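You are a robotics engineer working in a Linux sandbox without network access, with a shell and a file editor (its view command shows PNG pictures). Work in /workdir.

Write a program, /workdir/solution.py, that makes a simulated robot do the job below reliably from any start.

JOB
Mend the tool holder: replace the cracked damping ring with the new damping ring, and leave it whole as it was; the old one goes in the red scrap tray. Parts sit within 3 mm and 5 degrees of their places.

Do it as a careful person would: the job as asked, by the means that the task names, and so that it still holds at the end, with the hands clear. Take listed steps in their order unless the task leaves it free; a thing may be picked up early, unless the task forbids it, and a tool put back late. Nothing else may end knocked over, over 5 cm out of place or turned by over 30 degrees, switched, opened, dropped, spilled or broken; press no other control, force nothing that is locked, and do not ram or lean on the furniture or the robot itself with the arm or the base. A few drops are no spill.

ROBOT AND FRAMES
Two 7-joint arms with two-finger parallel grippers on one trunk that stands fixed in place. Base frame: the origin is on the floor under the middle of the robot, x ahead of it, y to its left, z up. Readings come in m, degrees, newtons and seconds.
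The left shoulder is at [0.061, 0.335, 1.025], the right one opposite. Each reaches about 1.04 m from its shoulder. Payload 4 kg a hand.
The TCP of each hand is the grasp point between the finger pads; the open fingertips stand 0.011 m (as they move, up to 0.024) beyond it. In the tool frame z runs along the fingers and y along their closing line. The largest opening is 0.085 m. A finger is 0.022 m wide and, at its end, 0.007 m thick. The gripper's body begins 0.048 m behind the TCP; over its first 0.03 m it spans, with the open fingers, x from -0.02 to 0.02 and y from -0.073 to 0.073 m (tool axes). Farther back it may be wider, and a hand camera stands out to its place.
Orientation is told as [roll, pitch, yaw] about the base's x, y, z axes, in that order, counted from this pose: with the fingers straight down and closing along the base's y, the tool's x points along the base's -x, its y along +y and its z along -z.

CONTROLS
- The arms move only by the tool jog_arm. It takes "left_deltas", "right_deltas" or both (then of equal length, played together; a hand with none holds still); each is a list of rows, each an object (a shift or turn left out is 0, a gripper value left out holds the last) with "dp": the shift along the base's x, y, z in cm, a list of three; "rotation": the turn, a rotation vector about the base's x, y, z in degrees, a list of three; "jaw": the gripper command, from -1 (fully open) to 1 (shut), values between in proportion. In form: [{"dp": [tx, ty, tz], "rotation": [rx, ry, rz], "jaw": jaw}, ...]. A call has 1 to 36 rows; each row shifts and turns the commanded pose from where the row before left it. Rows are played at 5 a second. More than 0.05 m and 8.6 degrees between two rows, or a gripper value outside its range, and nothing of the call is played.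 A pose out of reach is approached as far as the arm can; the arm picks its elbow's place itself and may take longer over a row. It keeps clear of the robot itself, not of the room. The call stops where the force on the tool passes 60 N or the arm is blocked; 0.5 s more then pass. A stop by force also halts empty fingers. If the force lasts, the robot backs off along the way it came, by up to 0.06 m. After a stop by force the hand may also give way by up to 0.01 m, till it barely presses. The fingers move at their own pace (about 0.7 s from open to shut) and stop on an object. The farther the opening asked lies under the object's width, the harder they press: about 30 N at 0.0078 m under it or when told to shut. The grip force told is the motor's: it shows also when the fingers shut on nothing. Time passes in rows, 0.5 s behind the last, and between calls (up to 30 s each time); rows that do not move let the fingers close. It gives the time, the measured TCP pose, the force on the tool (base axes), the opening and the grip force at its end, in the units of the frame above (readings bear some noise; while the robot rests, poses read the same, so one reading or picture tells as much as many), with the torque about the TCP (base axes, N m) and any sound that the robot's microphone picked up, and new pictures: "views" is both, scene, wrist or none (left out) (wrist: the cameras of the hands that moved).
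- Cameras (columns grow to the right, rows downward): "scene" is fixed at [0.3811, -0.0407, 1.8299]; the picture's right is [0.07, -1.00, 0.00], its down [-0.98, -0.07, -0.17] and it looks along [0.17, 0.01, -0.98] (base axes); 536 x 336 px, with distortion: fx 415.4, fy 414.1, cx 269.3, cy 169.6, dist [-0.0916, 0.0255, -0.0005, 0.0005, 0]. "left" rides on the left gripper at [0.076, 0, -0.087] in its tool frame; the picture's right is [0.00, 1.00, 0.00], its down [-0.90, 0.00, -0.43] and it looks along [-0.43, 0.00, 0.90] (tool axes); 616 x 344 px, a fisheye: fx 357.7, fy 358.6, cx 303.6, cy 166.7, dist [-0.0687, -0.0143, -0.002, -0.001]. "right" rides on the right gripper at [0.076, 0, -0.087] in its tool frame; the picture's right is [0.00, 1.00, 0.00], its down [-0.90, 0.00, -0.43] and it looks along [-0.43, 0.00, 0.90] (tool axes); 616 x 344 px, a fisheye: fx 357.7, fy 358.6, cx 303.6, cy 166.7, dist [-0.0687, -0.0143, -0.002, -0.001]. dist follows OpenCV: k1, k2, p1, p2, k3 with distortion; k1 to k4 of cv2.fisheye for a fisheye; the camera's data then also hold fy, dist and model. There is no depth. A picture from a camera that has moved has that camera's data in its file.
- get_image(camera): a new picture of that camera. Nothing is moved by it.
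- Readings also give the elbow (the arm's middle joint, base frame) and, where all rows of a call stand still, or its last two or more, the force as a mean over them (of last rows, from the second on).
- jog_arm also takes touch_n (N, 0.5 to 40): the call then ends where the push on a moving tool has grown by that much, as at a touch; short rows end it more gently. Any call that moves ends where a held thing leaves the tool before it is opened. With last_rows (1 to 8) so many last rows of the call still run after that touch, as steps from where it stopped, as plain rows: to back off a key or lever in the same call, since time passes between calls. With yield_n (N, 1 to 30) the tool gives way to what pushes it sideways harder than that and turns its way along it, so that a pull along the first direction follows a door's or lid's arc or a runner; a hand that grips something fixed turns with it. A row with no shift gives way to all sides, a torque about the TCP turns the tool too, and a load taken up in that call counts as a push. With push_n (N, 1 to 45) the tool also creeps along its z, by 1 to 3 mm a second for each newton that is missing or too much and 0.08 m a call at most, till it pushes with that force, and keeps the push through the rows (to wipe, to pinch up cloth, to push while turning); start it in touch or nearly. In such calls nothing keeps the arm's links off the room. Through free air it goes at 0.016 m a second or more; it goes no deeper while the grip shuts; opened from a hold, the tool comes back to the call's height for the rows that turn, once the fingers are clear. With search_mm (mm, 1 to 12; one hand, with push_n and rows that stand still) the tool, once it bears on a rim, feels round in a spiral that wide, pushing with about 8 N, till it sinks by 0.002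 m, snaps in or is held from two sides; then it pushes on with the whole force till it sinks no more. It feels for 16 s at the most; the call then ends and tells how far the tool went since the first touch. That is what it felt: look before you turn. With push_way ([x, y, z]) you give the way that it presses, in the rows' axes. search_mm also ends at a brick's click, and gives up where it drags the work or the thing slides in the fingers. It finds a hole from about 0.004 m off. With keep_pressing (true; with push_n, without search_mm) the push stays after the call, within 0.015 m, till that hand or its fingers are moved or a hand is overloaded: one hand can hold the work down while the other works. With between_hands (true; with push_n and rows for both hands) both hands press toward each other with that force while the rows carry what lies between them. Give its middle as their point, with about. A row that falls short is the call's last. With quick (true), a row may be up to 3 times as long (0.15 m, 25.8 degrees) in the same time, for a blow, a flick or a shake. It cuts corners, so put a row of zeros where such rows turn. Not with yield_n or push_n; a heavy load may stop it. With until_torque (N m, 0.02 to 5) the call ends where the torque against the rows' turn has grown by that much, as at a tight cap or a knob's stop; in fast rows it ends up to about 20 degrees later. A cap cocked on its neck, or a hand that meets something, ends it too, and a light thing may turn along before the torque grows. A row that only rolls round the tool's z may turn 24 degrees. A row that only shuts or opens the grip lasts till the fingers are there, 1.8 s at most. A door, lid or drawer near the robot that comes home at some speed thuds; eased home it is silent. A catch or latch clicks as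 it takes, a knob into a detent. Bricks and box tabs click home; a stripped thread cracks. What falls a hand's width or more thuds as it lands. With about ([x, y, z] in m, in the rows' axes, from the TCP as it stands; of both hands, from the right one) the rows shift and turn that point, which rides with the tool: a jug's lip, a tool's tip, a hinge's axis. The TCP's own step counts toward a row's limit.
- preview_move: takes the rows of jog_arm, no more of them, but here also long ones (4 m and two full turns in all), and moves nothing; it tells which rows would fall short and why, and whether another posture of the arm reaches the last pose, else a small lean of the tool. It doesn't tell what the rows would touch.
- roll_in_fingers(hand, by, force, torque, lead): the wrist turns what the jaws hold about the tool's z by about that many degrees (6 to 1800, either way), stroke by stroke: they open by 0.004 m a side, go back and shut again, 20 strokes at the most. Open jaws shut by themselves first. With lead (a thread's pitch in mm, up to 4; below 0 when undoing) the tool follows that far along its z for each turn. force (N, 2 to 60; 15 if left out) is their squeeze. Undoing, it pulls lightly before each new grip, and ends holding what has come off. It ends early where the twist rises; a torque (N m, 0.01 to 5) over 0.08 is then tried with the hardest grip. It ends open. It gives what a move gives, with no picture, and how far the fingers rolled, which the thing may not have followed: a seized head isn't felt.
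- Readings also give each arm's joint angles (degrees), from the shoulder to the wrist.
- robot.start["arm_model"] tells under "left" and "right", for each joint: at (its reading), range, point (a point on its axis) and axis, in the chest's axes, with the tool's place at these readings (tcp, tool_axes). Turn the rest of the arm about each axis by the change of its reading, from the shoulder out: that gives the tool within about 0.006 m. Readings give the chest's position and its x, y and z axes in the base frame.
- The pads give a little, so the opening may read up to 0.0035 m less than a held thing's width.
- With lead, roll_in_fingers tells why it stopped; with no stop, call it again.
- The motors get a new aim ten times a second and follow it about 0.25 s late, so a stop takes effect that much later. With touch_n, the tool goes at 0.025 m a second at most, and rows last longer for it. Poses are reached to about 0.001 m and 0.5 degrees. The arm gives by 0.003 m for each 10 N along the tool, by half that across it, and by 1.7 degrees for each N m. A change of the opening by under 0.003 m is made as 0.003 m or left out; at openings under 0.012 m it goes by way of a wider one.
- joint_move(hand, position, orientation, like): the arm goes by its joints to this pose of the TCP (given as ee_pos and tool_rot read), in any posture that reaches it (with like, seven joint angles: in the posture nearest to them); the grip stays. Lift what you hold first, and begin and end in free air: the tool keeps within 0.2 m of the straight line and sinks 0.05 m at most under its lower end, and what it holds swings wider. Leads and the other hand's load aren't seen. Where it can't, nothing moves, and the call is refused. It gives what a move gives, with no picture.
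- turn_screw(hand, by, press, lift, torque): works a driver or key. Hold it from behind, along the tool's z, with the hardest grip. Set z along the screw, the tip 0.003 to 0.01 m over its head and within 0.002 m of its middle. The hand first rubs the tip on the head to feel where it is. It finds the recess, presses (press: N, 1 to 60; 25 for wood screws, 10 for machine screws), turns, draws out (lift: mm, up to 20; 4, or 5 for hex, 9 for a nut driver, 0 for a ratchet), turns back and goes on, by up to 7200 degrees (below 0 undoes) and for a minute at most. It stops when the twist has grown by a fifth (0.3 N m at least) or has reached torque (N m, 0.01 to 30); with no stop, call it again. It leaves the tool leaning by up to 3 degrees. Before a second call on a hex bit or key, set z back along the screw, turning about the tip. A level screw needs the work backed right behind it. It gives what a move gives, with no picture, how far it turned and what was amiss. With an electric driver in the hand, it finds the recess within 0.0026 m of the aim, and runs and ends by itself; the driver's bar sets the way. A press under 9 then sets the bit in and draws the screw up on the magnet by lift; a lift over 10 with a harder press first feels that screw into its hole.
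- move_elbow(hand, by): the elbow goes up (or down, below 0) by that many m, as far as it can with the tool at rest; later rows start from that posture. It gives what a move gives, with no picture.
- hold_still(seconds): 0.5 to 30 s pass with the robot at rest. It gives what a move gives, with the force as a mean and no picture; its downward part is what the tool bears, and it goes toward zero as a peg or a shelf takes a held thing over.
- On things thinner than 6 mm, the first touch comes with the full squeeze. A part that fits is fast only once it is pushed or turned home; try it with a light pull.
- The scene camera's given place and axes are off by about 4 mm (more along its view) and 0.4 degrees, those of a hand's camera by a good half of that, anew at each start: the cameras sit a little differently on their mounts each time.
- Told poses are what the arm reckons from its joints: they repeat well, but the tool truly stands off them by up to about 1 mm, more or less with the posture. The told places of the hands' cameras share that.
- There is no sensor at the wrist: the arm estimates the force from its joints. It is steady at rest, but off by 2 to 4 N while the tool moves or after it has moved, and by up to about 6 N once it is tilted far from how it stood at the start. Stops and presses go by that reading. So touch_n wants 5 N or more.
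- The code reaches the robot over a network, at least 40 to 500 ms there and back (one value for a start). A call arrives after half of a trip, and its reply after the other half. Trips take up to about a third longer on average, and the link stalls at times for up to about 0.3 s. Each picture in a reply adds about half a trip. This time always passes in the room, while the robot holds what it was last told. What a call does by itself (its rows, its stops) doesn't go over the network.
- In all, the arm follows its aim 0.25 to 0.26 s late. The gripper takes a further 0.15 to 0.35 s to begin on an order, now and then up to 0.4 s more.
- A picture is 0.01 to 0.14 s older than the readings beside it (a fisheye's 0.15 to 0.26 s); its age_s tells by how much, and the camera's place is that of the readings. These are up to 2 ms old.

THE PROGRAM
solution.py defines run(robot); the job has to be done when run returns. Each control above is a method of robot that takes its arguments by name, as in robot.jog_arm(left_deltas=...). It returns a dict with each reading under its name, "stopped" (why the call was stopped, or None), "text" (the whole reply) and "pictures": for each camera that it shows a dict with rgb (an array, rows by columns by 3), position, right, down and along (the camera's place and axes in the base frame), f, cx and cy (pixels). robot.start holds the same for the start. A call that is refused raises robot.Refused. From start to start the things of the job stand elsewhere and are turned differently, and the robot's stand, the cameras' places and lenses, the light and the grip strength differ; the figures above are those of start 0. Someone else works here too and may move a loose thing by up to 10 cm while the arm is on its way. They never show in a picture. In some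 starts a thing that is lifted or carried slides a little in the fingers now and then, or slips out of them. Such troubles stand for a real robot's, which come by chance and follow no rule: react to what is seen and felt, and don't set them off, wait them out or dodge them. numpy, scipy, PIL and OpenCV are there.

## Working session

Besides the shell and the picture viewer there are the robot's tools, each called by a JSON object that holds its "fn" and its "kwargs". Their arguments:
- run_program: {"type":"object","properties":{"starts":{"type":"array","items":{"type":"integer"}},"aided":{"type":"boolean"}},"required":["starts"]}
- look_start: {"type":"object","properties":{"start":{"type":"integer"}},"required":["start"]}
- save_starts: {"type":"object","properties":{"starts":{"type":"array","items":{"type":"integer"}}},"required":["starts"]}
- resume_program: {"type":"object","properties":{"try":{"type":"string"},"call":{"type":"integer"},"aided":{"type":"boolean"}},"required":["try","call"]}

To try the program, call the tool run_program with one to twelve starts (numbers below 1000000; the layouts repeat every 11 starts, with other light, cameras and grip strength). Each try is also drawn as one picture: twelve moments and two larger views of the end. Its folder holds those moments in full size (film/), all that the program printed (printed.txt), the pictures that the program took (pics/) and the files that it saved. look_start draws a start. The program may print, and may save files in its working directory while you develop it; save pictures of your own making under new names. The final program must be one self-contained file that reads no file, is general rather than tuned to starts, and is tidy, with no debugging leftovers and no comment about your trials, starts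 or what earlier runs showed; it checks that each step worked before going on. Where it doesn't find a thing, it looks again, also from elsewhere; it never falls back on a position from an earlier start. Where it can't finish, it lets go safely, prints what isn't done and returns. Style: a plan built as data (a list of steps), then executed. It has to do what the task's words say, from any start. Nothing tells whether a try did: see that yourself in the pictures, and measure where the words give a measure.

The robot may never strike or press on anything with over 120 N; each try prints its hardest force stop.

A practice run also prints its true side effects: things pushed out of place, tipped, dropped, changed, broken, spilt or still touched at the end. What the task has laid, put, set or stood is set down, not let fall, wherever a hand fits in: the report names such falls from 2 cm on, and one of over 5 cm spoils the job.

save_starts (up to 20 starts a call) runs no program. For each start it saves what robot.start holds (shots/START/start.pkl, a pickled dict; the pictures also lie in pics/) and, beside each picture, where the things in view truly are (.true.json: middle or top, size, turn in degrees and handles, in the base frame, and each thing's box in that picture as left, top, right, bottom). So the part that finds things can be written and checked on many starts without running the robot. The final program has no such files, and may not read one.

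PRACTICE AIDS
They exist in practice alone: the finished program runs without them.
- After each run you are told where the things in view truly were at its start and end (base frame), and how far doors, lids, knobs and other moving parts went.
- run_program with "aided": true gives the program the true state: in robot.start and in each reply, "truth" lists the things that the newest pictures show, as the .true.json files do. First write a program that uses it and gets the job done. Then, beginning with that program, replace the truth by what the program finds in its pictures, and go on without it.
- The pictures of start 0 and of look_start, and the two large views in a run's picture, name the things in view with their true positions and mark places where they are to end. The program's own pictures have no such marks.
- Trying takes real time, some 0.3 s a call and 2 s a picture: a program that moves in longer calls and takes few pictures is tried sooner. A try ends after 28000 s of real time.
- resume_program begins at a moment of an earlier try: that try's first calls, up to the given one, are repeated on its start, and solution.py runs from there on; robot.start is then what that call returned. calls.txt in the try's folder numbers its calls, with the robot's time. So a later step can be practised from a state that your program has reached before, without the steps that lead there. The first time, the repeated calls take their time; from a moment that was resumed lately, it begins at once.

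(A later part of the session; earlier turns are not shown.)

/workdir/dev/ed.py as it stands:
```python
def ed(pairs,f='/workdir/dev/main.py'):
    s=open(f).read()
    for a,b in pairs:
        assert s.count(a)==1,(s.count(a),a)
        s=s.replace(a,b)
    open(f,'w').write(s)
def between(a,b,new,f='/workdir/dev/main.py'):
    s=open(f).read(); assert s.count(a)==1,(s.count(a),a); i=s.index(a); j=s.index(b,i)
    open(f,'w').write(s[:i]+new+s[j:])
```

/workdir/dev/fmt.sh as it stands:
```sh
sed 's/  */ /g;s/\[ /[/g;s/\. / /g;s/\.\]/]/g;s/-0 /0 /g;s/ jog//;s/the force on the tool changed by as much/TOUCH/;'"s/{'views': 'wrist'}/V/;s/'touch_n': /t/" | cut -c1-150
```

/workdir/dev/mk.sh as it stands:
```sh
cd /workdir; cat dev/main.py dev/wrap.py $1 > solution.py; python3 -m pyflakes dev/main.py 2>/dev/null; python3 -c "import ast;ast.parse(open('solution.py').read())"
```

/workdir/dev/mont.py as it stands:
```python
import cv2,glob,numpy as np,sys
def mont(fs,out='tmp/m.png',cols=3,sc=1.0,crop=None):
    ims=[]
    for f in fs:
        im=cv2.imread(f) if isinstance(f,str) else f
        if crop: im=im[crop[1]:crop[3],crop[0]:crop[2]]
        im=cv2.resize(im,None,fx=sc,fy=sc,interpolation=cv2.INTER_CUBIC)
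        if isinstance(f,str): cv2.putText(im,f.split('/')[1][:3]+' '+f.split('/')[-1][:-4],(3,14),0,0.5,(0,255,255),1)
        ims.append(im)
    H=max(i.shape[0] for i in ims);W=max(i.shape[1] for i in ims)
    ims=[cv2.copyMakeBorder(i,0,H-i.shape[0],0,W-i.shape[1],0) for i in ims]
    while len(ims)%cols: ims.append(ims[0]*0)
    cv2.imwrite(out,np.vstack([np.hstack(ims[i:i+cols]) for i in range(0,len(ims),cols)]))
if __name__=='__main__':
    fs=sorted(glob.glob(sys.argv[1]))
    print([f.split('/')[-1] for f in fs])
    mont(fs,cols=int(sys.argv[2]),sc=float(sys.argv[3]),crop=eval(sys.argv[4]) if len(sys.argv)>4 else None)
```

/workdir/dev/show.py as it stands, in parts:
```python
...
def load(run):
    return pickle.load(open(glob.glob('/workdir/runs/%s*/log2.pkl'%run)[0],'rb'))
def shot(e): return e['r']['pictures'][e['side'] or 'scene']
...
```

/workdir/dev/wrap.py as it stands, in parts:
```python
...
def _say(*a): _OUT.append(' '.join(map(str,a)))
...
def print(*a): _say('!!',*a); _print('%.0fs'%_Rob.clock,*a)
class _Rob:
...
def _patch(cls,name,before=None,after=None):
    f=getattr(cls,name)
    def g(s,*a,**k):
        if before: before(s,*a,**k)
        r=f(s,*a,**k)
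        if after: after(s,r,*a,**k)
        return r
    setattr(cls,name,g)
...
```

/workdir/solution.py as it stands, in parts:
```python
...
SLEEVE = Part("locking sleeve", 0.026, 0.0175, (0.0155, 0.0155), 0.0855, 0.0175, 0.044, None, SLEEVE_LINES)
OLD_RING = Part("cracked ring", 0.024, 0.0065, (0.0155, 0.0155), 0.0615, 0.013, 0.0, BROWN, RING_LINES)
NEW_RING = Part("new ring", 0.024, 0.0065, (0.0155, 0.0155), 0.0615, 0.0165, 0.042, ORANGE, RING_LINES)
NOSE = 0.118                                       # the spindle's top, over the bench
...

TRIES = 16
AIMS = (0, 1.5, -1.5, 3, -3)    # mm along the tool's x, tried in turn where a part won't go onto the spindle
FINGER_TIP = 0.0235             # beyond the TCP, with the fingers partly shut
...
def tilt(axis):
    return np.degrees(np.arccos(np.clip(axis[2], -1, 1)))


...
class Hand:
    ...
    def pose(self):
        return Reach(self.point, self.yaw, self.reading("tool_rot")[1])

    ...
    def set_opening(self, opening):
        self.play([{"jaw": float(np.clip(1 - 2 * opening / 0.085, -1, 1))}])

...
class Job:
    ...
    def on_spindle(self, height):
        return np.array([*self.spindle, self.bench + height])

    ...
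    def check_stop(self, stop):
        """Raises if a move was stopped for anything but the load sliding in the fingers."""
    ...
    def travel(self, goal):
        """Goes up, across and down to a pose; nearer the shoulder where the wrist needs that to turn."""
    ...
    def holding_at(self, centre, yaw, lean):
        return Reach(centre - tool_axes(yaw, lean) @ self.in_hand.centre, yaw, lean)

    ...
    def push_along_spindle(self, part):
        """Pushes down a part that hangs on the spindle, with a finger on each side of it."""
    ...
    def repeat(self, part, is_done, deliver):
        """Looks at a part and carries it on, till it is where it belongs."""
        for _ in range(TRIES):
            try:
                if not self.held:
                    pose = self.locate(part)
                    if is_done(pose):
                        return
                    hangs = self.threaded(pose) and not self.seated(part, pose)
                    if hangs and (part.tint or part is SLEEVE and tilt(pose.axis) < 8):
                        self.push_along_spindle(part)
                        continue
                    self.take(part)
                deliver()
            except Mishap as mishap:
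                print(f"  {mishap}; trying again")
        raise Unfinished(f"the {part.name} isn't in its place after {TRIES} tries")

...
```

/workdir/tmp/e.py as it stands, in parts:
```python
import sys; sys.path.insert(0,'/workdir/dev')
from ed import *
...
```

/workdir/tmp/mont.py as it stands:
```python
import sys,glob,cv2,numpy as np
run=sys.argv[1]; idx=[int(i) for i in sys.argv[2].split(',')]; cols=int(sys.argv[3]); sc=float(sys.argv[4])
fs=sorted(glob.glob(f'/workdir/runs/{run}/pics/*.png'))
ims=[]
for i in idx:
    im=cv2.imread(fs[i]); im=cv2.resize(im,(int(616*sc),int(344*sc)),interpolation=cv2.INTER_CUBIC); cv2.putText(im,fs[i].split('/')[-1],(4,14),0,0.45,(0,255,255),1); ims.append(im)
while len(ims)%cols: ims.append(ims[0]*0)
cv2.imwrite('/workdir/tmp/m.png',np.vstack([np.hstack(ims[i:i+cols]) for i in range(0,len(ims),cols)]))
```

View /workdir/runs/044_start310/film.png

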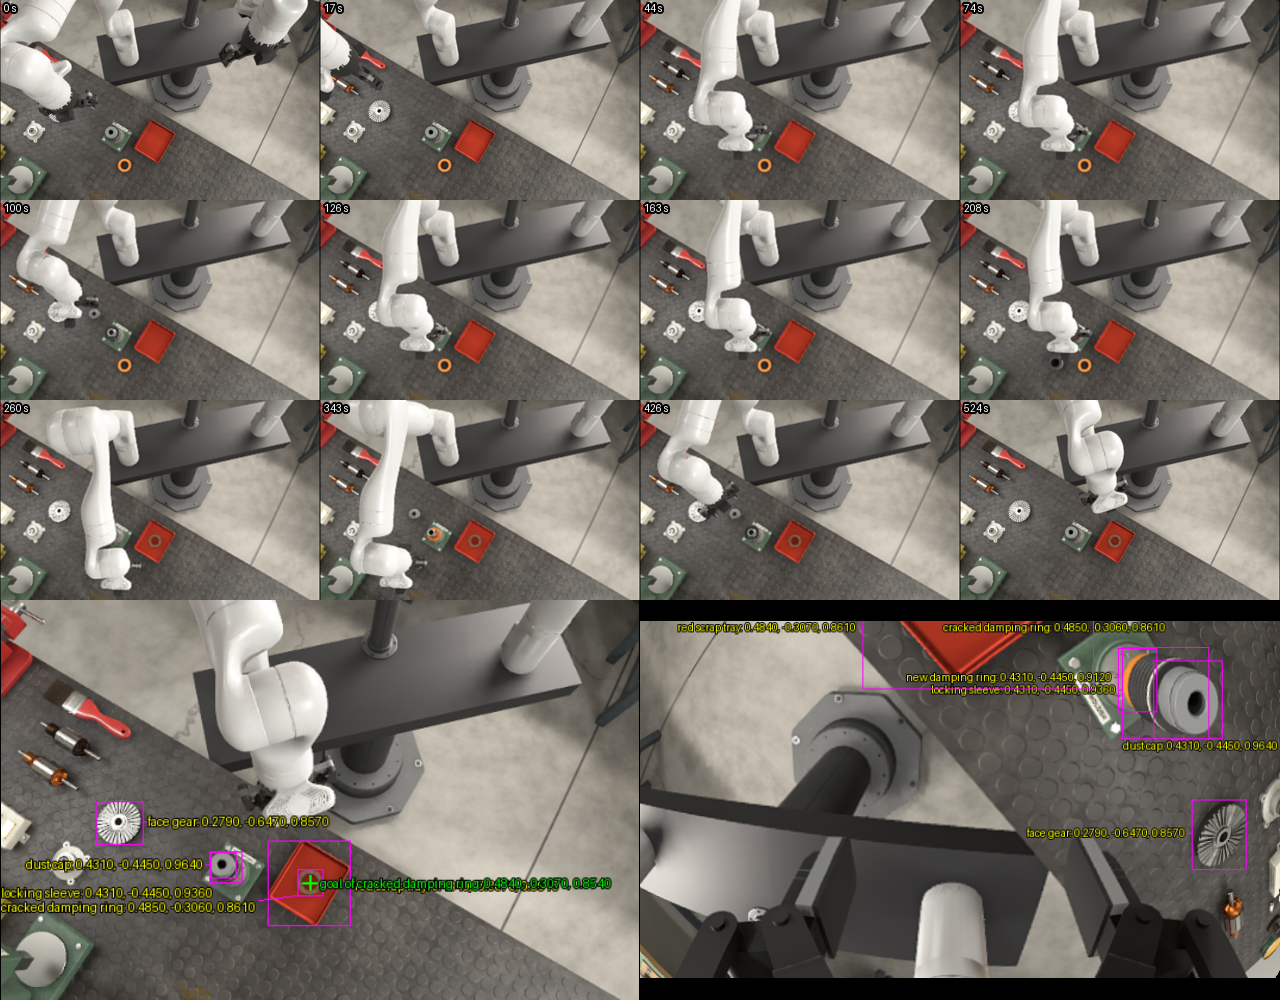

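```bash
cd /workdir; cat runs/044_start310/printed.txt; ls runs/044_start310/pics | tail -4; tail -5 runs/044_start310/calls.txt | cut -c1-200; cat > dev/ends.py <<'E'
"""Last wrist picture of the finished holder for each try: ends.py RUNPREFIX"""
import sys,glob,json,cv2,numpy as np
sys.path.insert(0,'/workdir/dev')
from mont import mont
ims=[]
for r in sorted(glob.glob('/workdir/runs/%s*'%sys.argv[1])):
    fs=[f for f in sorted(glob.glob(r+'/pics/*.png')) if 'scene' not in f]
    im=cv2.imread(fs[int(sys.argv[2]) if len(sys.argv)>2 else -3])[40:290,190:420]
    im=np.clip(255*(im/255.)**0.7,0,255).astype(np.uint8)
    cv2.putText(im,r.split('start')[1],(3,14),0,0.5,(0,255,255),1); ims.append(im)
mont(ims,cols=6,sc=1)
E
python3 dev/ends.py 044
```

```text
  the locking sleeve slipped out; trying again
  the dust cap slipped out; trying again
The holder is mended and the cracked ring is in the scrap tray.
303_right.json
303_right.png
306_right.json
306_right.png
261 518.0 s preview_move
262 519.5 s jog_arm
263 520.9 s jog_arm
264 521.8 s preview_move
265 523.8 s jog_arm
```

View /workdir/tmp/m.png

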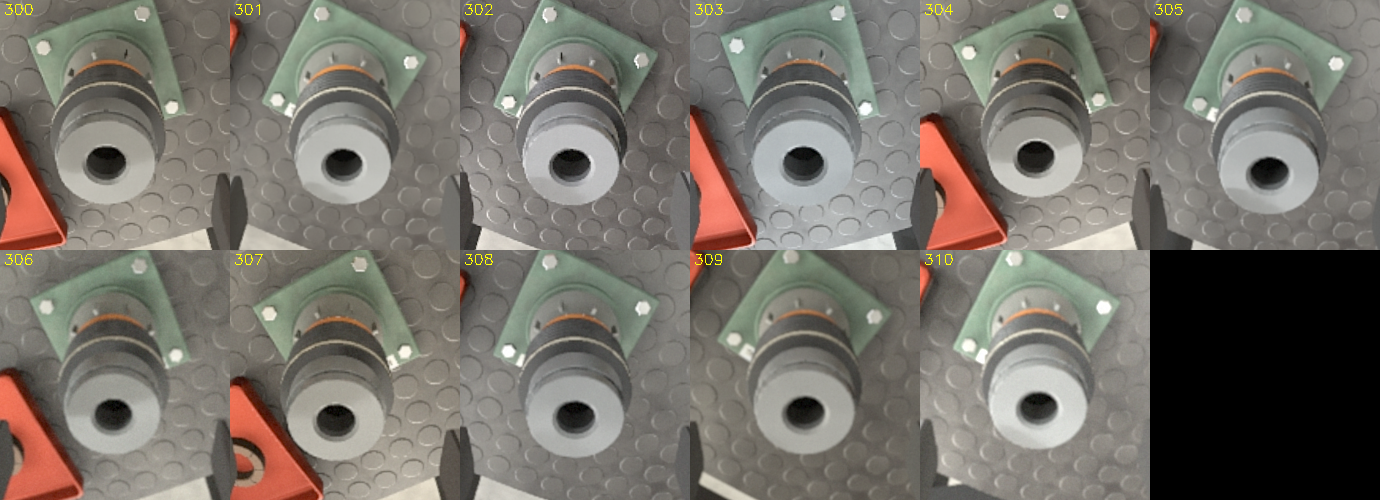

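{"fn": "run_program", "kwargs": {"starts": [5001,5102,5203,5304,5405,5506,5607,5708,5809,5910,6011,6112]}}

```text
start 5001: the program ran to its end; ended at 327 s after 203 calls; force stops 0; side effects: none; picture: runs/045_start5001/film.png
truly, at the start (base frame, m): new damping ring middle [0.589, -0.018, 0.857], turned 131.0 degrees; locking sleeve middle [0.62, 0.09, 0.936], turned -90.0 degrees; dust cap middle [0.62, 0.09, 0.964], turned -90.0 degrees; cracked damping ring middle [0.62, 0.09, 0.912], turned -90.0 degrees; scrap tray top [0.56, 0.225, 0.854], turned -90.0 degrees; red scrap tray middle [0.56, 0.225, 0.861], turned -90.0 degrees; grease brush middle [0.495, -0.37, 0.858], turned -90.0 degrees; face gear middle [0.655, -0.16, 0.857], turned -90.0 degrees; scorched armature middle [0.57, -0.35, 0.871], turned -90.0 degrees
truly, at the end (base frame, m): new damping ring middle [0.62, 0.09, 0.912], turned 165.0 degrees; locking sleeve middle [0.62, 0.09, 0.936], turned -86.0 degrees; dust cap middle [0.62, 0.09, 0.964], turned -91.0 degrees; cracked damping ring middle [0.561, 0.226, 0.861], turned -84.0 degrees; scrap tray top [0.56, 0.225, 0.854], turned -90.0 degrees; red scrap tray middle [0.56, 0.225, 0.861], turned -90.0 degrees; grease brush middle [0.495, -0.37, 0.858], turned -90.0 degrees
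truly, parts that move: ball bearing started in its seat slides from 0 (shut) to 6 (open) mm: 0 at the start, 0 to 0 on the way, 0 at the end; press ram slides from 0 (shut) to 32 (open) mm: 0 at the start, 0 to 0 on the way, 0 at the end; crank gear in the case turns from 0 (shut) to 360 (open) degrees: -0 at the start, -0 to -0 on the way, -0 at the end; hammer armature turns from 0 (shut) to 360 (open) degrees: -0 at the start, -0 to -0 on the way, -0 at the end
The holder is mended and the cracked ring is in the scrap tray.

start 5102: the program ran to its end; ended at 365 s after 221 calls; force stops 0; side effects: none; picture: runs/045_start5102/film.png
truly, at the start (base frame, m): new damping ring middle [0.611, -0.006, 0.857], turned -88.0 degrees; locking sleeve middle [0.62, 0.09, 0.936], turned -90.0 degrees; dust cap middle [0.62, 0.09, 0.964], turned -90.0 degrees; cracked damping ring middle [0.62, 0.09, 0.912], turned -90.0 degrees; scrap tray top [0.56, 0.225, 0.854], turned -90.0 degrees; face gear middle [0.655, -0.16, 0.857], turned -90.0 degrees; scorched armature middle [0.57, -0.35, 0.871], turned -90.0 degrees; grease brush middle [0.495, -0.37, 0.858], turned -90.0 degrees; new armature middle [0.645, -0.35, 0.871], turned -90.0 degrees; red scrap tray middle [0.56, 0.225, 0.861], turned -90.0 degrees; ball bearing started in its seat middle [0.775, -0.2, 0.872], slid to 0.0 (shut 0.0, open 0.006); motor end shield middle [0.775, -0.2, 0.86], turned -90.0 degrees
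truly, at the end (base frame, m): new damping ring middle [0.62, 0.09, 0.912], turned -37.0 degrees; locking sleeve middle [0.62, 0.09, 0.936], turned -90.0 degrees; dust cap middle [0.62, 0.09, 0.964], turned -89.0 degrees; cracked damping ring middle [0.561, 0.226, 0.861], turned -90.0 degrees; scrap tray top [0.56, 0.225, 0.854], turned -90.0 degrees; red scrap tray middle [0.56, 0.225, 0.861], turned -90.0 degrees; grease brush middle [0.495, -0.37, 0.858], turned -90.0 degrees
truly, parts that move: ball bearing started in its seat slides from 0 (shut) to 6 (open) mm: 0 at the start, 0 to 0 on the way, 0 at the end; press ram slides from 0 (shut) to 32 (open) mm: 0 at the start, 0 to 0 on the way, 0 at the end; crank gear in the case turns from 0 (shut) to 360 (open) degrees: -0 at the start, -0 to -0 on the way, -0 at the end; hammer armature turns from 0 (shut) to 360 (open) degrees: -0 at the start, -0 to -0 on the way, -0 at the end
The holder is mended and the cracked ring is in the scrap tray.

start 5203: the program ran to its end; ended at 385 s after 217 calls; force stops 0; side effects: none; picture: runs/045_start5203/film.png
truly, at the start (base frame, m): new damping ring middle [0.7, -0.164, 0.857], turned 135.0 degrees; locking sleeve middle [0.62, -0.06, 0.936], turned -90.0 degrees; dust cap middle [0.62, -0.06, 0.964], turned -90.0 degrees; cracked damping ring middle [0.62, -0.06, 0.912], turned -90.0 degrees; scrap tray top [0.56, 0.075, 0.854], turned -90.0 degrees; face gear middle [0.655, -0.31, 0.857], turned -90.0 degrees; red scrap tray middle [0.56, 0.075, 0.861], turned -90.0 degrees; scorched armature middle [0.57, -0.5, 0.871], turned -90.0 degrees; grease brush middle [0.495, -0.52, 0.858], turned -90.0 degrees; new armature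 middle [0.645, -0.5, 0.871], turned -90.0 degrees
truly, at the end (base frame, m): new damping ring middle [0.62, -0.06, 0.912], turned 131.0 degrees; locking sleeve middle [0.62, -0.06, 0.936], turned -90.0 degrees; dust cap middle [0.62, -0.06, 0.964], turned -90.0 degrees; cracked damping ring middle [0.56, 0.076, 0.861], turned -93.0 degrees; scrap tray top [0.56, 0.075, 0.854], turned -90.0 degrees; red scrap tray middle [0.56, 0.075, 0.861], turned -90.0 degrees; face gear middle [0.655, -0.31, 0.857], turned -90.0 degrees
truly, parts that move: ball bearing started in its seat slides from 0 (shut) to 6 (open) mm: 0 at the start, 0 to 0 on the way, 0 at the end; press ram slides from 0 (shut) to 32 (open) mm: 0 at the start, 0 to 0 on the way, 0 at the end; fuse test key slides from 0 (shut) to 2 (open) mm: -0 at the start, -0 to -0 on the way, -0 at the end; press lever turns from 0 (shut) to 140 (open) degrees: -0 at the start, -0 to -0 on the way, -0 at the end; armature tester switch turns from -9 (shut) to 9 (open) degrees: -9 at the start, -9 to -9 on the way, -9 at the end
The holder is mended and the cracked ring is in the scrap tray.

start 5304: the program ran to its end; ended at 337 s after 225 calls; force stops 0; side effects: none; picture: runs/045_start5304/film.png
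truly, at the start (base frame, m): new damping ring middle [0.545, -0.438, 0.857], turned -149.0 degrees; locking sleeve middle [0.431, -0.445, 0.936], turned -135.0 degrees; dust cap middle [0.431, -0.445, 0.964], turned -135.0 degrees; cracked damping ring middle [0.431, -0.445, 0.912], turned -135.0 degrees; scrap tray top [0.484, -0.307, 0.854], turned -135.0 degrees; red scrap tray middle [0.484, -0.307, 0.861], turned -135.0 degrees; face gear middle [0.279, -0.647, 0.857], turned -135.0 degrees
truly, at the end (base frame, m): new damping ring middle [0.431, -0.446, 0.912], turned -149.0 degrees; locking sleeve middle [0.431, -0.446, 0.936], turned -140.0 degrees; dust cap middle [0.431, -0.445, 0.964], turned -134.0 degrees; cracked damping ring middle [0.485, -0.307, 0.861], turned -139.0 degrees; scrap tray top [0.484, -0.307, 0.854], turned -135.0 degrees; red scrap tray middle [0.484, -0.307, 0.861], turned -135.0 degrees; face gear middle [0.279, -0.647, 0.857], turned -135.0 degrees
truly, parts that move: press ram slides from 0 (shut) to 32 (open) mm: 0 at the start, 0 to 0 on the way, 0 at the end; ball bearing started in its seat slides from 0 (shut) to 6 (open) mm: 0 at the start, 0 to 0 on the way, 0 at the end; press lever turns from 0 (shut) to 140 (open) degrees: -0 at the start, -0 to -0 on the way, -0 at the end; fuse test key slides from 0 (shut) to 2 (open) mm: -0 at the start, -0 to -0 on the way, -0 at the end; armature tester switch turns from -9 (shut) to 9 (open) degrees: -9 at the start, -9 to -9 on the way, -9 at the end
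  the locking sleeve has moved; trying again
The holder is mended and the cracked ring is in the scrap tray.

start 5405: the program ran to its end; ended at 364 s after 214 calls; force stops 0; side effects: none; picture: runs/045_start5405/film.png
truly, at the start (base frame, m): new damping ring middle [0.492, -0.173, 0.857], turned -20.0 degrees; locking sleeve middle [0.57, -0.06, 0.936], turned -90.0 degrees; dust cap middle [0.57, -0.06, 0.964], turned -90.0 degrees; cracked damping ring middle [0.57, -0.06, 0.912], turned -90.0 degrees; scrap tray top [0.51, 0.075, 0.854], turned -90.0 degrees; red scrap tray middle [0.51, 0.075, 0.861], turned -90.0 degrees
truly, at the end (base frame, m): new damping ring middle [0.57, -0.06, 0.912], turned -21.0 degrees; locking sleeve middle [0.57, -0.06, 0.936], turned -91.0 degrees; dust cap middle [0.57, -0.06, 0.964], turned -73.0 degrees; cracked damping ring middle [0.51, 0.075, 0.861], turned -75.0 degrees; scrap tray top [0.51, 0.075, 0.854], turned -90.0 degrees; red scrap tray middle [0.51, 0.075, 0.861], turned -90.0 degrees; face gear middle [0.605, -0.31, 0.857], turned -90.0 degrees
truly, parts that move: ball bearing started in its seat slides from 0 (shut) to 6 (open) mm: 0 at the start, 0 to 0 on the way, 0 at the end; press ram slides from 0 (shut) to 32 (open) mm: 0 at the start, 0 to 0 on the way, 0 at the end; press lever turns from 0 (shut) to 140 (open) degrees: -0 at the start, -0 to -0 on the way, -0 at the end; fuse test key slides from 0 (shut) to 2 (open) mm: -0 at the start, -0 to -0 on the way, -0 at the end; armature tester switch turns from -9 (shut) to 9 (open) degrees: -9 at the start, -9 to -9 on the way, -9 at the end
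  the dust cap slipped out; trying again
The holder is mended and the cracked ring is in the scrap tray.

start 5506: the program ran to its end; ended at 547 s after 310 calls; force stops 0; side effects: none; picture: runs/045_start5506/film.png
truly, at the start (base frame, m): new damping ring middle [0.658, 0.04, 0.857], turned 140.0 degrees; locking sleeve middle [0.67, 0.14, 0.936], turned -90.0 degrees; dust cap middle [0.67, 0.14, 0.964], turned -90.0 degrees; cracked damping ring middle [0.67, 0.14, 0.912], turned -90.0 degrees; scrap tray top [0.61, 0.275, 0.854], turned -90.0 degrees; red scrap tray middle [0.61, 0.275, 0.861], turned -90.0 degrees; grease brush middle [0.545, -0.32, 0.858], turned -90.0 degrees; scorched armature middle [0.62, -0.3, 0.871], turned -90.0 degrees; face gear middle [0.705, -0.11, 0.857], turned -90.0 degrees
truly, at the end (base frame, m): new damping ring middle [0.67, 0.14, 0.912], turned -164.0 degrees; locking sleeve middle [0.67, 0.14, 0.936], turned -90.0 degrees; dust cap middle [0.67, 0.14, 0.964], turned -93.0 degrees; cracked damping ring middle [0.61, 0.274, 0.861], turned -132.0 degrees; scrap tray top [0.61, 0.275, 0.854], turned -90.0 degrees; red scrap tray middle [0.61, 0.275, 0.861], turned -90.0 degrees
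truly, parts that move: ball bearing started in its seat slides from 0 (shut) to 6 (open) mm: 0 at the start, 0 to 0 on the way, 0 at the end; press ram slides from 0 (shut) to 32 (open) mm: 0 at the start, 0 to 0 on the way, 0 at the end; hammer armature turns from 0 (shut) to 360 (open) degrees: -0 at the start, -0 to -0 on the way, -0 at the end; crank gear in the case turns from 0 (shut) to 360 (open) degrees: -0 at the start, -0 to -0 on the way, -0 at the end; fuse test key slides from 0 (shut) to 2 (open) mm: -0 at the start, -0 to -0 on the way, -0 at the end
  the cracked ring slipped out; trying again
The holder is mended and the cracked ring is in the scrap tray.

start 5607: the program ran to its end; ended at 331 s after 205 calls; force stops 0; side effects: none; picture: runs/045_start5607/film.png
truly, at the start (base frame, m): new damping ring middle [0.434, -0.528, 0.857], turned -119.0 degrees; locking sleeve middle [0.537, -0.481, 0.936], turned -135.0 degrees; dust cap middle [0.537, -0.481, 0.964], turned -135.0 degrees; cracked damping ring middle [0.537, -0.481, 0.912], turned -135.0 degrees; scrap tray top [0.591, -0.343, 0.854], turned -135.0 degrees; red scrap tray middle [0.591, -0.343, 0.861], turned -135.0 degrees
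truly, at the end (base frame, m): new damping ring middle [0.538, -0.48, 0.912], turned -118.0 degrees; locking sleeve middle [0.537, -0.48, 0.936], turned -138.0 degrees; dust cap middle [0.537, -0.481, 0.964], turned -136.0 degrees; cracked damping ring middle [0.591, -0.341, 0.861], turned -140.0 degrees; scrap tray top [0.591, -0.343, 0.854], turned -135.0 degrees; red scrap tray middle [0.591, -0.343, 0.861], turned -135.0 degrees; face gear middle [0.386, -0.682, 0.857], turned -135.0 degrees
truly, parts that move: ball bearing started in its seat slides from 0 (shut) to 6 (open) mm: 0 at the start, 0 to 0 on the way, 0 at the end; press ram slides from 0 (shut) to 32 (open) mm: 0 at the start, 0 to 0 on the way, 0 at the end; fuse test key slides from 0 (shut) to 2 (open) mm: -0 at the start, -0 to -0 on the way, -0 at the end
The holder is mended and the cracked ring is in the scrap tray.

start 5708: the program ran to its end; ended at 379 s after 223 calls; force stops 0; side effects: none; picture: runs/045_start5708/film.png
truly, at the start (base frame, m): new damping ring middle [0.485, -0.112, 0.857], turned -103.0 degrees; locking sleeve middle [0.62, 0.04, 0.936], turned -90.0 degrees; dust cap middle [0.62, 0.04, 0.964], turned -90.0 degrees; cracked damping ring middle [0.62, 0.04, 0.912], turned -90.0 degrees; scrap tray top [0.56, 0.175, 0.854], turned -90.0 degrees; red scrap tray middle [0.56, 0.175, 0.861], turned -90.0 degrees; face gear middle [0.655, -0.21, 0.857], turned -90.0 degrees
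truly, at the end (base frame, m): new damping ring middle [0.62, 0.04, 0.912], turned -105.0 degrees; locking sleeve middle [0.62, 0.04, 0.936], turned -89.0 degrees; dust cap middle [0.62, 0.04, 0.964], turned -75.0 degrees; cracked damping ring middle [0.561, 0.177, 0.861], turned -87.0 degrees; scrap tray top [0.56, 0.175, 0.854], turned -90.0 degrees; red scrap tray middle [0.56, 0.175, 0.861], turned -90.0 degrees; grease brush middle [0.495, -0.42, 0.858], turned -90.0 degrees
truly, parts that move: ball bearing started in its seat slides from 0 (shut) to 6 (open) mm: 0 at the start, 0 to 0 on the way, 0 at the end; press ram slides from 0 (shut) to 32 (open) mm: 0 at the start, 0 to 0 on the way, 0 at the end; crank gear in the case turns from 0 (shut) to 360 (open) degrees: -0 at the start, -0 to -0 on the way, -0 at the end; fuse test key slides from 0 (shut) to 2 (open) mm: -0 at the start, -0 to -0 on the way, -0 at the end
The holder is mended and the cracked ring is in the scrap tray.

start 5809: the program ran to its end; ended at 370 s after 224 calls; force stops 0; side effects: none; picture: runs/045_start5809/film.png
truly, at the start (base frame, m): new damping ring middle [0.607, 0.001, 0.857], turned -71.0 degrees; locking sleeve middle [0.52, -0.01, 0.936], turned -90.0 degrees; dust cap middle [0.52, -0.01, 0.964], turned -90.0 degrees; cracked damping ring middle [0.52, -0.01, 0.912], turned -90.0 degrees; scrap tray top [0.46, 0.125, 0.854], turned -90.0 degrees; face gear middle [0.555, -0.26, 0.857], turned -90.0 degrees; red scrap tray middle [0.46, 0.125, 0.861], turned -90.0 degrees; scorched armature middle [0.47, -0.45, 0.871], turned -90.0 degrees; ball bearing started in its seat middle [0.675, -0.3, 0.872], slid to 0.0 (shut 0.0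, open 0.006); new armature middle [0.545, -0.45, 0.871], turned -90.0 degrees; motor end shield middle [0.675, -0.3, 0.86], turned -90.0 degrees; grease brush middle [0.395, -0.47, 0.858], turned -90.0 degrees
truly, at the end (base frame, m): new damping ring middle [0.52, -0.01, 0.912], turned -60.0 degrees; locking sleeve middle [0.52, -0.01, 0.936], turned -89.0 degrees; dust cap middle [0.52, -0.01, 0.964], turned -91.0 degrees; cracked damping ring middle [0.461, 0.125, 0.861], turned -89.0 degrees; scrap tray top [0.46, 0.125, 0.854], turned -90.0 degrees; red scrap tray middle [0.46, 0.125, 0.861], turned -90.0 degrees; face gear middle [0.555, -0.26, 0.857], turned -90.0 degrees
truly, parts that move: ball bearing started in its seat slides from 0 (shut) to 6 (open) mm: 0 at the start, 0 to 0 on the way, 0 at the end; fuse test key slides from 0 (shut) to 2 (open) mm: -0 at the start, -0 to -0 on the way, -0 at the end; armature tester switch turns from -9 (shut) to 9 (open) degrees: -9 at the start, -9 to -9 on the way, -9 at the end; press ram slides from 0 (shut) to 32 (open) mm: 0 at the start, 0 to 0 on the way, 0 at the end
The holder is mended and the cracked ring is in the scrap tray.

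start 5910: the program ran to its end; ended at 307 s after 205 calls; force stops 0; side effects: none; picture: runs/045_start5910/film.png
truly, at the start (base frame, m): new damping ring middle [0.562, 0.015, 0.857], turned 50.0 degrees; locking sleeve middle [0.62, 0.14, 0.936], turned -90.0 degrees; dust cap middle [0.62, 0.14, 0.964], turned -90.0 degrees; cracked damping ring middle [0.62, 0.14, 0.912], turned -90.0 degrees; scrap tray top [0.56, 0.275, 0.854], turned -90.0 degrees; face gear middle [0.655, -0.11, 0.857], turned -90.0 degrees; grease brush middle [0.495, -0.32, 0.858], turned -90.0 degrees; scorched armature middle [0.57, -0.3, 0.871], turned -90.0 degrees; red scrap tray middle [0.56, 0.275, 0.861], turned -90.0 degrees; new armature middle [0.645, -0.3, 0.871], turned -90.0 degrees
truly, at the end (base frame, m): new damping ring middle [0.62, 0.14, 0.912], turned 58.0 degrees; locking sleeve middle [0.62, 0.14, 0.936], turned -91.0 degrees; dust cap middle [0.62, 0.14, 0.964], turned -92.0 degrees; cracked damping ring middle [0.56, 0.274, 0.861], turned -91.0 degrees; scrap tray top [0.56, 0.275, 0.854], turned -90.0 degrees; red scrap tray middle [0.56, 0.275, 0.861], turned -90.0 degrees
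truly, parts that move: ball bearing started in its seat slides from 0 (shut) to 6 (open) mm: 0 at the start, 0 to 0 on the way, 0 at the end; press ram slides from 0 (shut) to 32 (open) mm: 0 at the start, 0 to 0 on the way, 0 at the end; hammer armature turns from 0 (shut) to 360 (open) degrees: -0 at the start, -0 to -0 on the way, -0 at the end; crank gear in the case turns from 0 (shut) to 360 (open) degrees: -0 at the start, -0 to -0 on the way, -0 at the end; fuse test key slides from 0 (shut) to 2 (open) mm: -0 at the start, -0 to -0 on the way, -0 at the end
The holder is mended and the cracked ring is in the scrap tray.

start 6011: the program ran to its end; ended at 370 s after 220 calls; force stops 0; side effects: none; picture: runs/045_start6011/film.png
truly, at the start (base frame, m): new damping ring middle [0.555, -0.215, 0.857], turned -128.0 degrees; locking sleeve middle [0.62, -0.06, 0.936], turned -90.0 degrees; dust cap middle [0.62, -0.06, 0.964], turned -90.0 degrees; cracked damping ring middle [0.62, -0.06, 0.912], turned -90.0 degrees; scrap tray top [0.56, 0.075, 0.854], turned -90.0 degrees; red scrap tray middle [0.56, 0.075, 0.861], turned -90.0 degrees
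truly, at the end (base frame, m): new damping ring middle [0.62, -0.06, 0.912], turned -113.0 degrees; locking sleeve middle [0.62, -0.061, 0.936], turned -90.0 degrees; dust cap middle [0.62, -0.06, 0.964], turned -89.0 degrees; cracked damping ring middle [0.56, 0.074, 0.861], turned -92.0 degrees; scrap tray top [0.56, 0.075, 0.854], turned -90.0 degrees; red scrap tray middle [0.56, 0.075, 0.861], turned -90.0 degrees; face gear middle [0.655, -0.31, 0.857], turned -90.0 degrees
truly, parts that move: ball bearing started in its seat slides from 0 (shut) to 6 (open) mm: 0 at the start, 0 to 0 on the way, 0 at the end; press ram slides from 0 (shut) to 32 (open) mm: 0 at the start, 0 to 0 on the way, 0 at the end; fuse test key slides from 0 (shut) to 2 (open) mm: -0 at the start, -0 to -0 on the way, -0 at the end; armature tester switch turns from -9 (shut) to 9 (open) degrees: -9 at the start, -9 to -9 on the way, -9 at the end
The holder is mended and the cracked ring is in the scrap tray.

start 6112: the program ran to its end; ended at 339 s after 210 calls; force stops 0; side effects: none; picture: runs/045_start6112/film.png
truly, at the start (base frame, m): new damping ring middle [0.589, -0.018, 0.857], turned 131.0 degrees; locking sleeve middle [0.62, 0.09, 0.936], turned -90.0 degrees; dust cap middle [0.62, 0.09, 0.964], turned -90.0 degrees; cracked damping ring middle [0.62, 0.09, 0.912], turned -90.0 degrees; scrap tray top [0.56, 0.225, 0.854], turned -90.0 degrees; face gear middle [0.655, -0.16, 0.857], turned -90.0 degrees; scorched armature middle [0.57, -0.35, 0.871], turned -90.0 degrees; grease brush middle [0.495, -0.37, 0.858], turned -90.0 degrees; new armature middle [0.645, -0.35, 0.871], turned -90.0 degrees; ball bearing started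 in its seat middle [0.775, -0.2, 0.872], slid to 0.0 (shut 0.0, open 0.006); red scrap tray middle [0.56, 0.225, 0.861], turned -90.0 degrees; motor end shield middle [0.775, -0.2, 0.86], turned -90.0 degrees
truly, at the end (base frame, m): new damping ring middle [0.62, 0.09, 0.912], turned 167.0 degrees; locking sleeve middle [0.62, 0.09, 0.936], turned -85.0 degrees; dust cap middle [0.62, 0.09, 0.964], turned -114.0 degrees; cracked damping ring middle [0.56, 0.226, 0.861], turned -82.0 degrees; scrap tray top [0.56, 0.225, 0.854], turned -90.0 degrees; red scrap tray middle [0.56, 0.225, 0.861], turned -90.0 degrees; grease brush middle [0.495, -0.37, 0.858], turned -90.0 degrees
truly, parts that move: ball bearing started in its seat slides from 0 (shut) to 6 (open) mm: 0 at the start, 0 to 0 on the way, 0 at the end; press ram slides from 0 (shut) to 32 (open) mm: 0 at the start, 0 to 0 on the way, 0 at the end; crank gear in the case turns from 0 (shut) to 360 (open) degrees: -0 at the start, -0 to -0 on the way, -0 at the end; hammer armature turns from 0 (shut) to 360 (open) degrees: -0 at the start, -0 to -0 on the way, -0 at the end
The holder is mended and the cracked ring is in the scrap tray.
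```

```bash
cd /workdir && python3 - <<'E'
import glob,cv2,sys
sys.path.insert(0,'dev')
from mont import mont
fs=sorted(glob.glob('runs/045_start5506/pics/*.png')); print(len(fs))
ims=[]
for f in fs[13:37]:
    im=cv2.resize(cv2.imread(f),(616,344)); cv2.putText(im,f.split('/')[-1][:3],(3,24),0,1,(0,255,255),2); ims.append(im)
mont(ims,cols=4,sc=0.55)
E
```

```text
57
```

View /workdir/tmp/m.png

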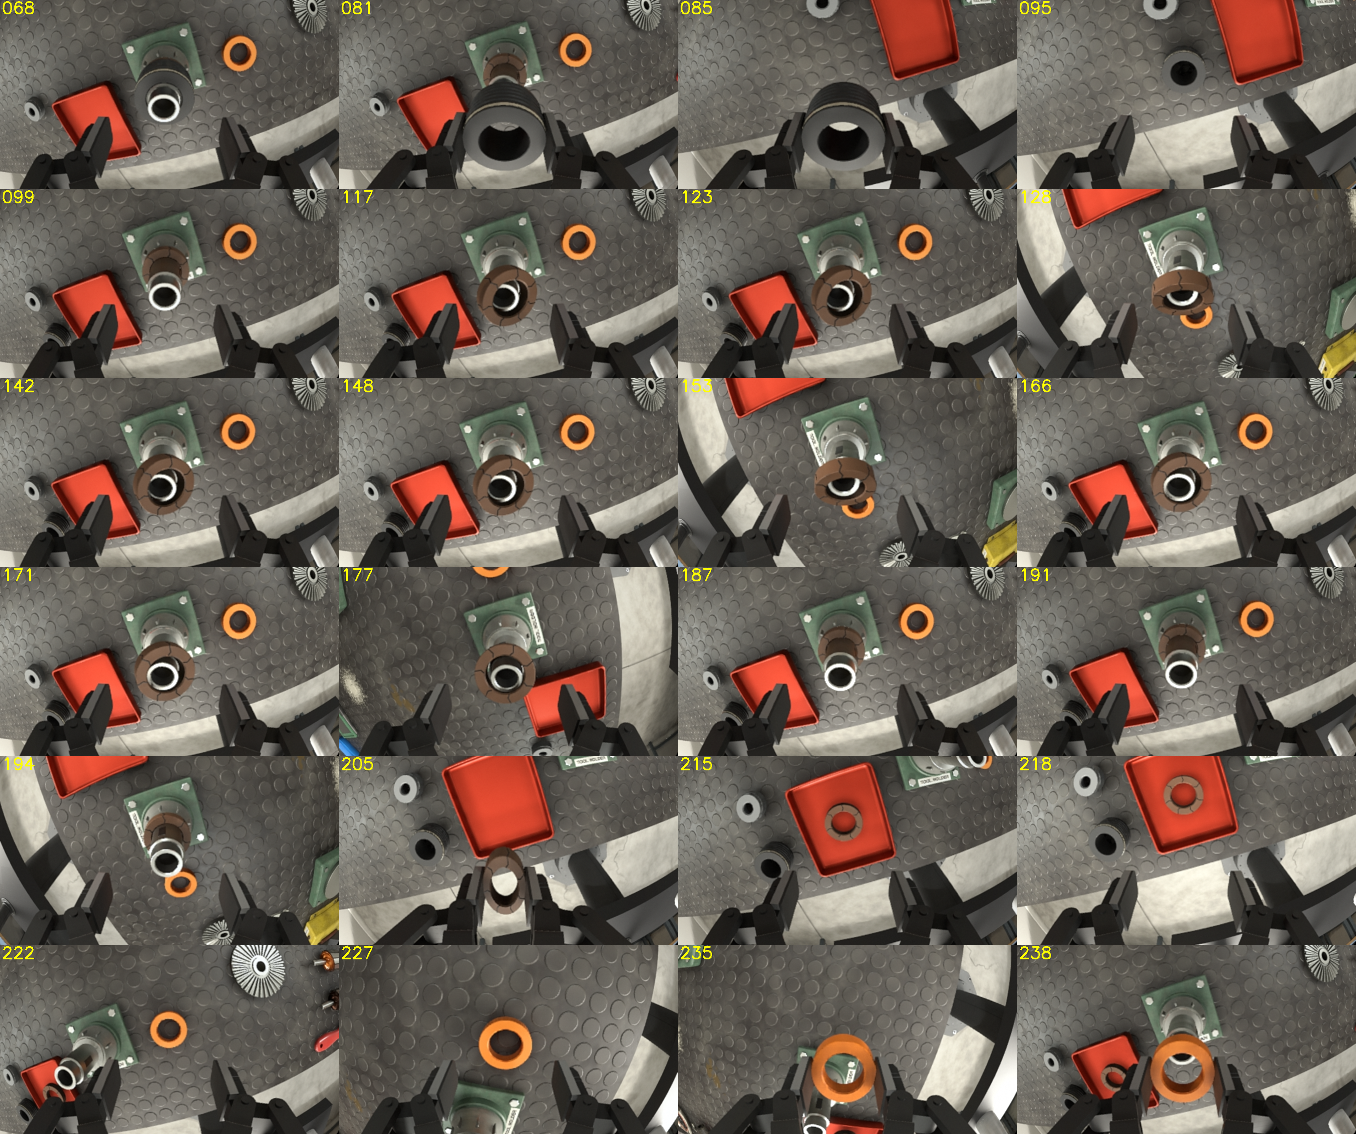

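```bash
cd /workdir && cp dev/main.py dev/main_v044.py && sh dev/mk.sh
```

```text
(no output)
```

{"fn": "run_program", "kwargs": {"starts": [5506], "aided": true}}

```text
start 5506: the program ran to its end; ended at 369 s after 222 calls; force stops 0; side effects: none; picture: runs/046_start5506/film.png
truly, at the start (base frame, m): new damping ring middle [0.658, 0.04, 0.857], turned 140.0 degrees; locking sleeve middle [0.67, 0.14, 0.936], turned -90.0 degrees; dust cap middle [0.67, 0.14, 0.964], turned -90.0 degrees; cracked damping ring middle [0.67, 0.14, 0.912], turned -90.0 degrees; scrap tray top [0.61, 0.275, 0.854], turned -90.0 degrees; red scrap tray middle [0.61, 0.275, 0.861], turned -90.0 degrees; grease brush middle [0.545, -0.32, 0.858], turned -90.0 degrees; scorched armature middle [0.62, -0.3, 0.871], turned -90.0 degrees; face gear middle [0.705, -0.11, 0.857], turned -90.0 degrees
truly, at the end (base frame, m): new damping ring middle [0.67, 0.14, 0.912], turned -166.0 degrees; locking sleeve middle [0.67, 0.139, 0.936], turned -95.0 degrees; dust cap middle [0.67, 0.14, 0.964], turned -91.0 degrees; cracked damping ring middle [0.611, 0.274, 0.861], turned -93.0 degrees; scrap tray top [0.61, 0.275, 0.854], turned -90.0 degrees; red scrap tray middle [0.61, 0.275, 0.861], turned -90.0 degrees
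truly, parts that move: ball bearing started in its seat slides from 0 (shut) to 6 (open) mm: 0 at the start, 0 to 0 on the way, 0 at the end; press ram slides from 0 (shut) to 32 (open) mm: 0 at the start, 0 to 0 on the way, 0 at the end; hammer armature turns from 0 (shut) to 360 (open) degrees: -0 at the start, -0 to -0 on the way, -0 at the end; crank gear in the case turns from 0 (shut) to 360 (open) degrees: -0 at the start, -0 to -0 on the way, -0 at the end; fuse test key slides from 0 (shut) to 2 (open) mm: -0 at the start, -0 to -0 on the way, -0 at the end
367s The holder is mended and the cracked ring is in the scrap tray.
```

```bash
cd /workdir && cp dev/main_v044.py solution.py && awk '/== take cracked/{f=1} /== fit new/{f=0} f' runs/046_start5506/log.txt | sh dev/fmt.sh | grep -E "T crack|==|!!|INSP|REC|t18|left the" | cut -c1-130
```

```text
== take cracked ring
 T cracked damping ring [0.67, 0.139, 0.922] yaw -90.0 tilt 1
 T cracked damping ring [0.67, 0.139, 0.998] yaw -91.0 tilt 0
 T cracked damping ring [0.581, 0.277, 0.997] yaw -91.0 tilt 0
 T cracked damping ring [0.61, 0.273, 0.998] yaw -91.0 tilt 0
 T cracked damping ring [0.611, 0.273, 0.881] yaw -91.0 tilt 0
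 T cracked damping ring [0.611, 0.273, 0.863] yaw -91.0 tilt 0
 T cracked damping ring [0.611, 0.274, 0.861] yaw -93.0 tilt 0
 REC cracked ring [4.36, 4.34] [610.4 273.1 861.3] tilt 0 dir 0 ERR [-0.6 -0.9 0.3] ttilt 0
```

```bash
cd /workdir && cat dev/mk.sh && cat > tmp/e.py <<'E'
import sys; sys.path.insert(0,'/workdir/dev')
from ed import *
ed([
("""TRIES = 16
""","""TRIES = 20
PUSHES = 3                      # on a part that hangs on the spindle, before it is taken as it hangs
"""),
('''        """Looks at a part and carries it on, till it is where it belongs."""
''','''        """Looks at a part and carries it on, till it is where it belongs."""
        pushes = 0
'''),
("""                    if hangs and (part.tint or part is SLEEVE and tilt(pose.axis) < 8):
                        self.push_along_spindle(part)
                        continue
""","""                    if hangs and pushes < PUSHES and (part.tint or part is SLEEVE and tilt(pose.axis) < 8):
                        pushes += 1
                        self.push_along_spindle(part)
                        continue
                    pushes = 0
"""),
])
E
python3 tmp/e.py && cat > dev/f4.py <<'E'
PUSHES=0
_left={OLD_RING:2,NEW_RING:2}
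def _drop(j,*a):
    p=j.held
    if not _left.get(p): return
    _left[p]-=1; g=_F['rng']; an=g.uniform(0,6.28); off=g.uniform(0.002,0.008)*np.array([np.cos(an),np.sin(an),0])
    j.travel(j.holding_at(j.on_spindle(NOSE+p.half+g.uniform(0.007,0.015))+off,j.work_yaw,0))
    _say('!! FAULT',p.name,off*1000)
    j.hand.set_opening(0.058); j.check_stop('left the tool')
_patch(Job,'put_in_tray',_drop); _patch(Job,'put_on_spindle',_drop)
E
sh dev/mk.sh dev/f4.py; tail -12 solution.py
```

```text
cd /workdir; cat dev/main.py dev/wrap.py $1 > solution.py; python3 -m pyflakes dev/main.py 2>/dev/null; python3 -c "import ast;ast.parse(open('solution.py').read())"
    finally:
        open('log.txt','w').write('\n'.join(_OUT)+'\n'); pickle.dump(_LOG,open('log2.pkl','wb'))
PUSHES=0
_left={OLD_RING:2,NEW_RING:2}
def _drop(j,*a):
    p=j.held
    if not _left.get(p): return
    _left[p]-=1; g=_F['rng']; an=g.uniform(0,6.28); off=g.uniform(0.002,0.008)*np.array([np.cos(an),np.sin(an),0])
    j.travel(j.holding_at(j.on_spindle(NOSE+p.half+g.uniform(0.007,0.015))+off,j.work_yaw,0))
    _say('!! FAULT',p.name,off*1000)
    j.hand.set_opening(0.058); j.check_stop('left the tool')
_patch(Job,'put_in_tray',_drop); _patch(Job,'put_on_spindle',_drop)
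```

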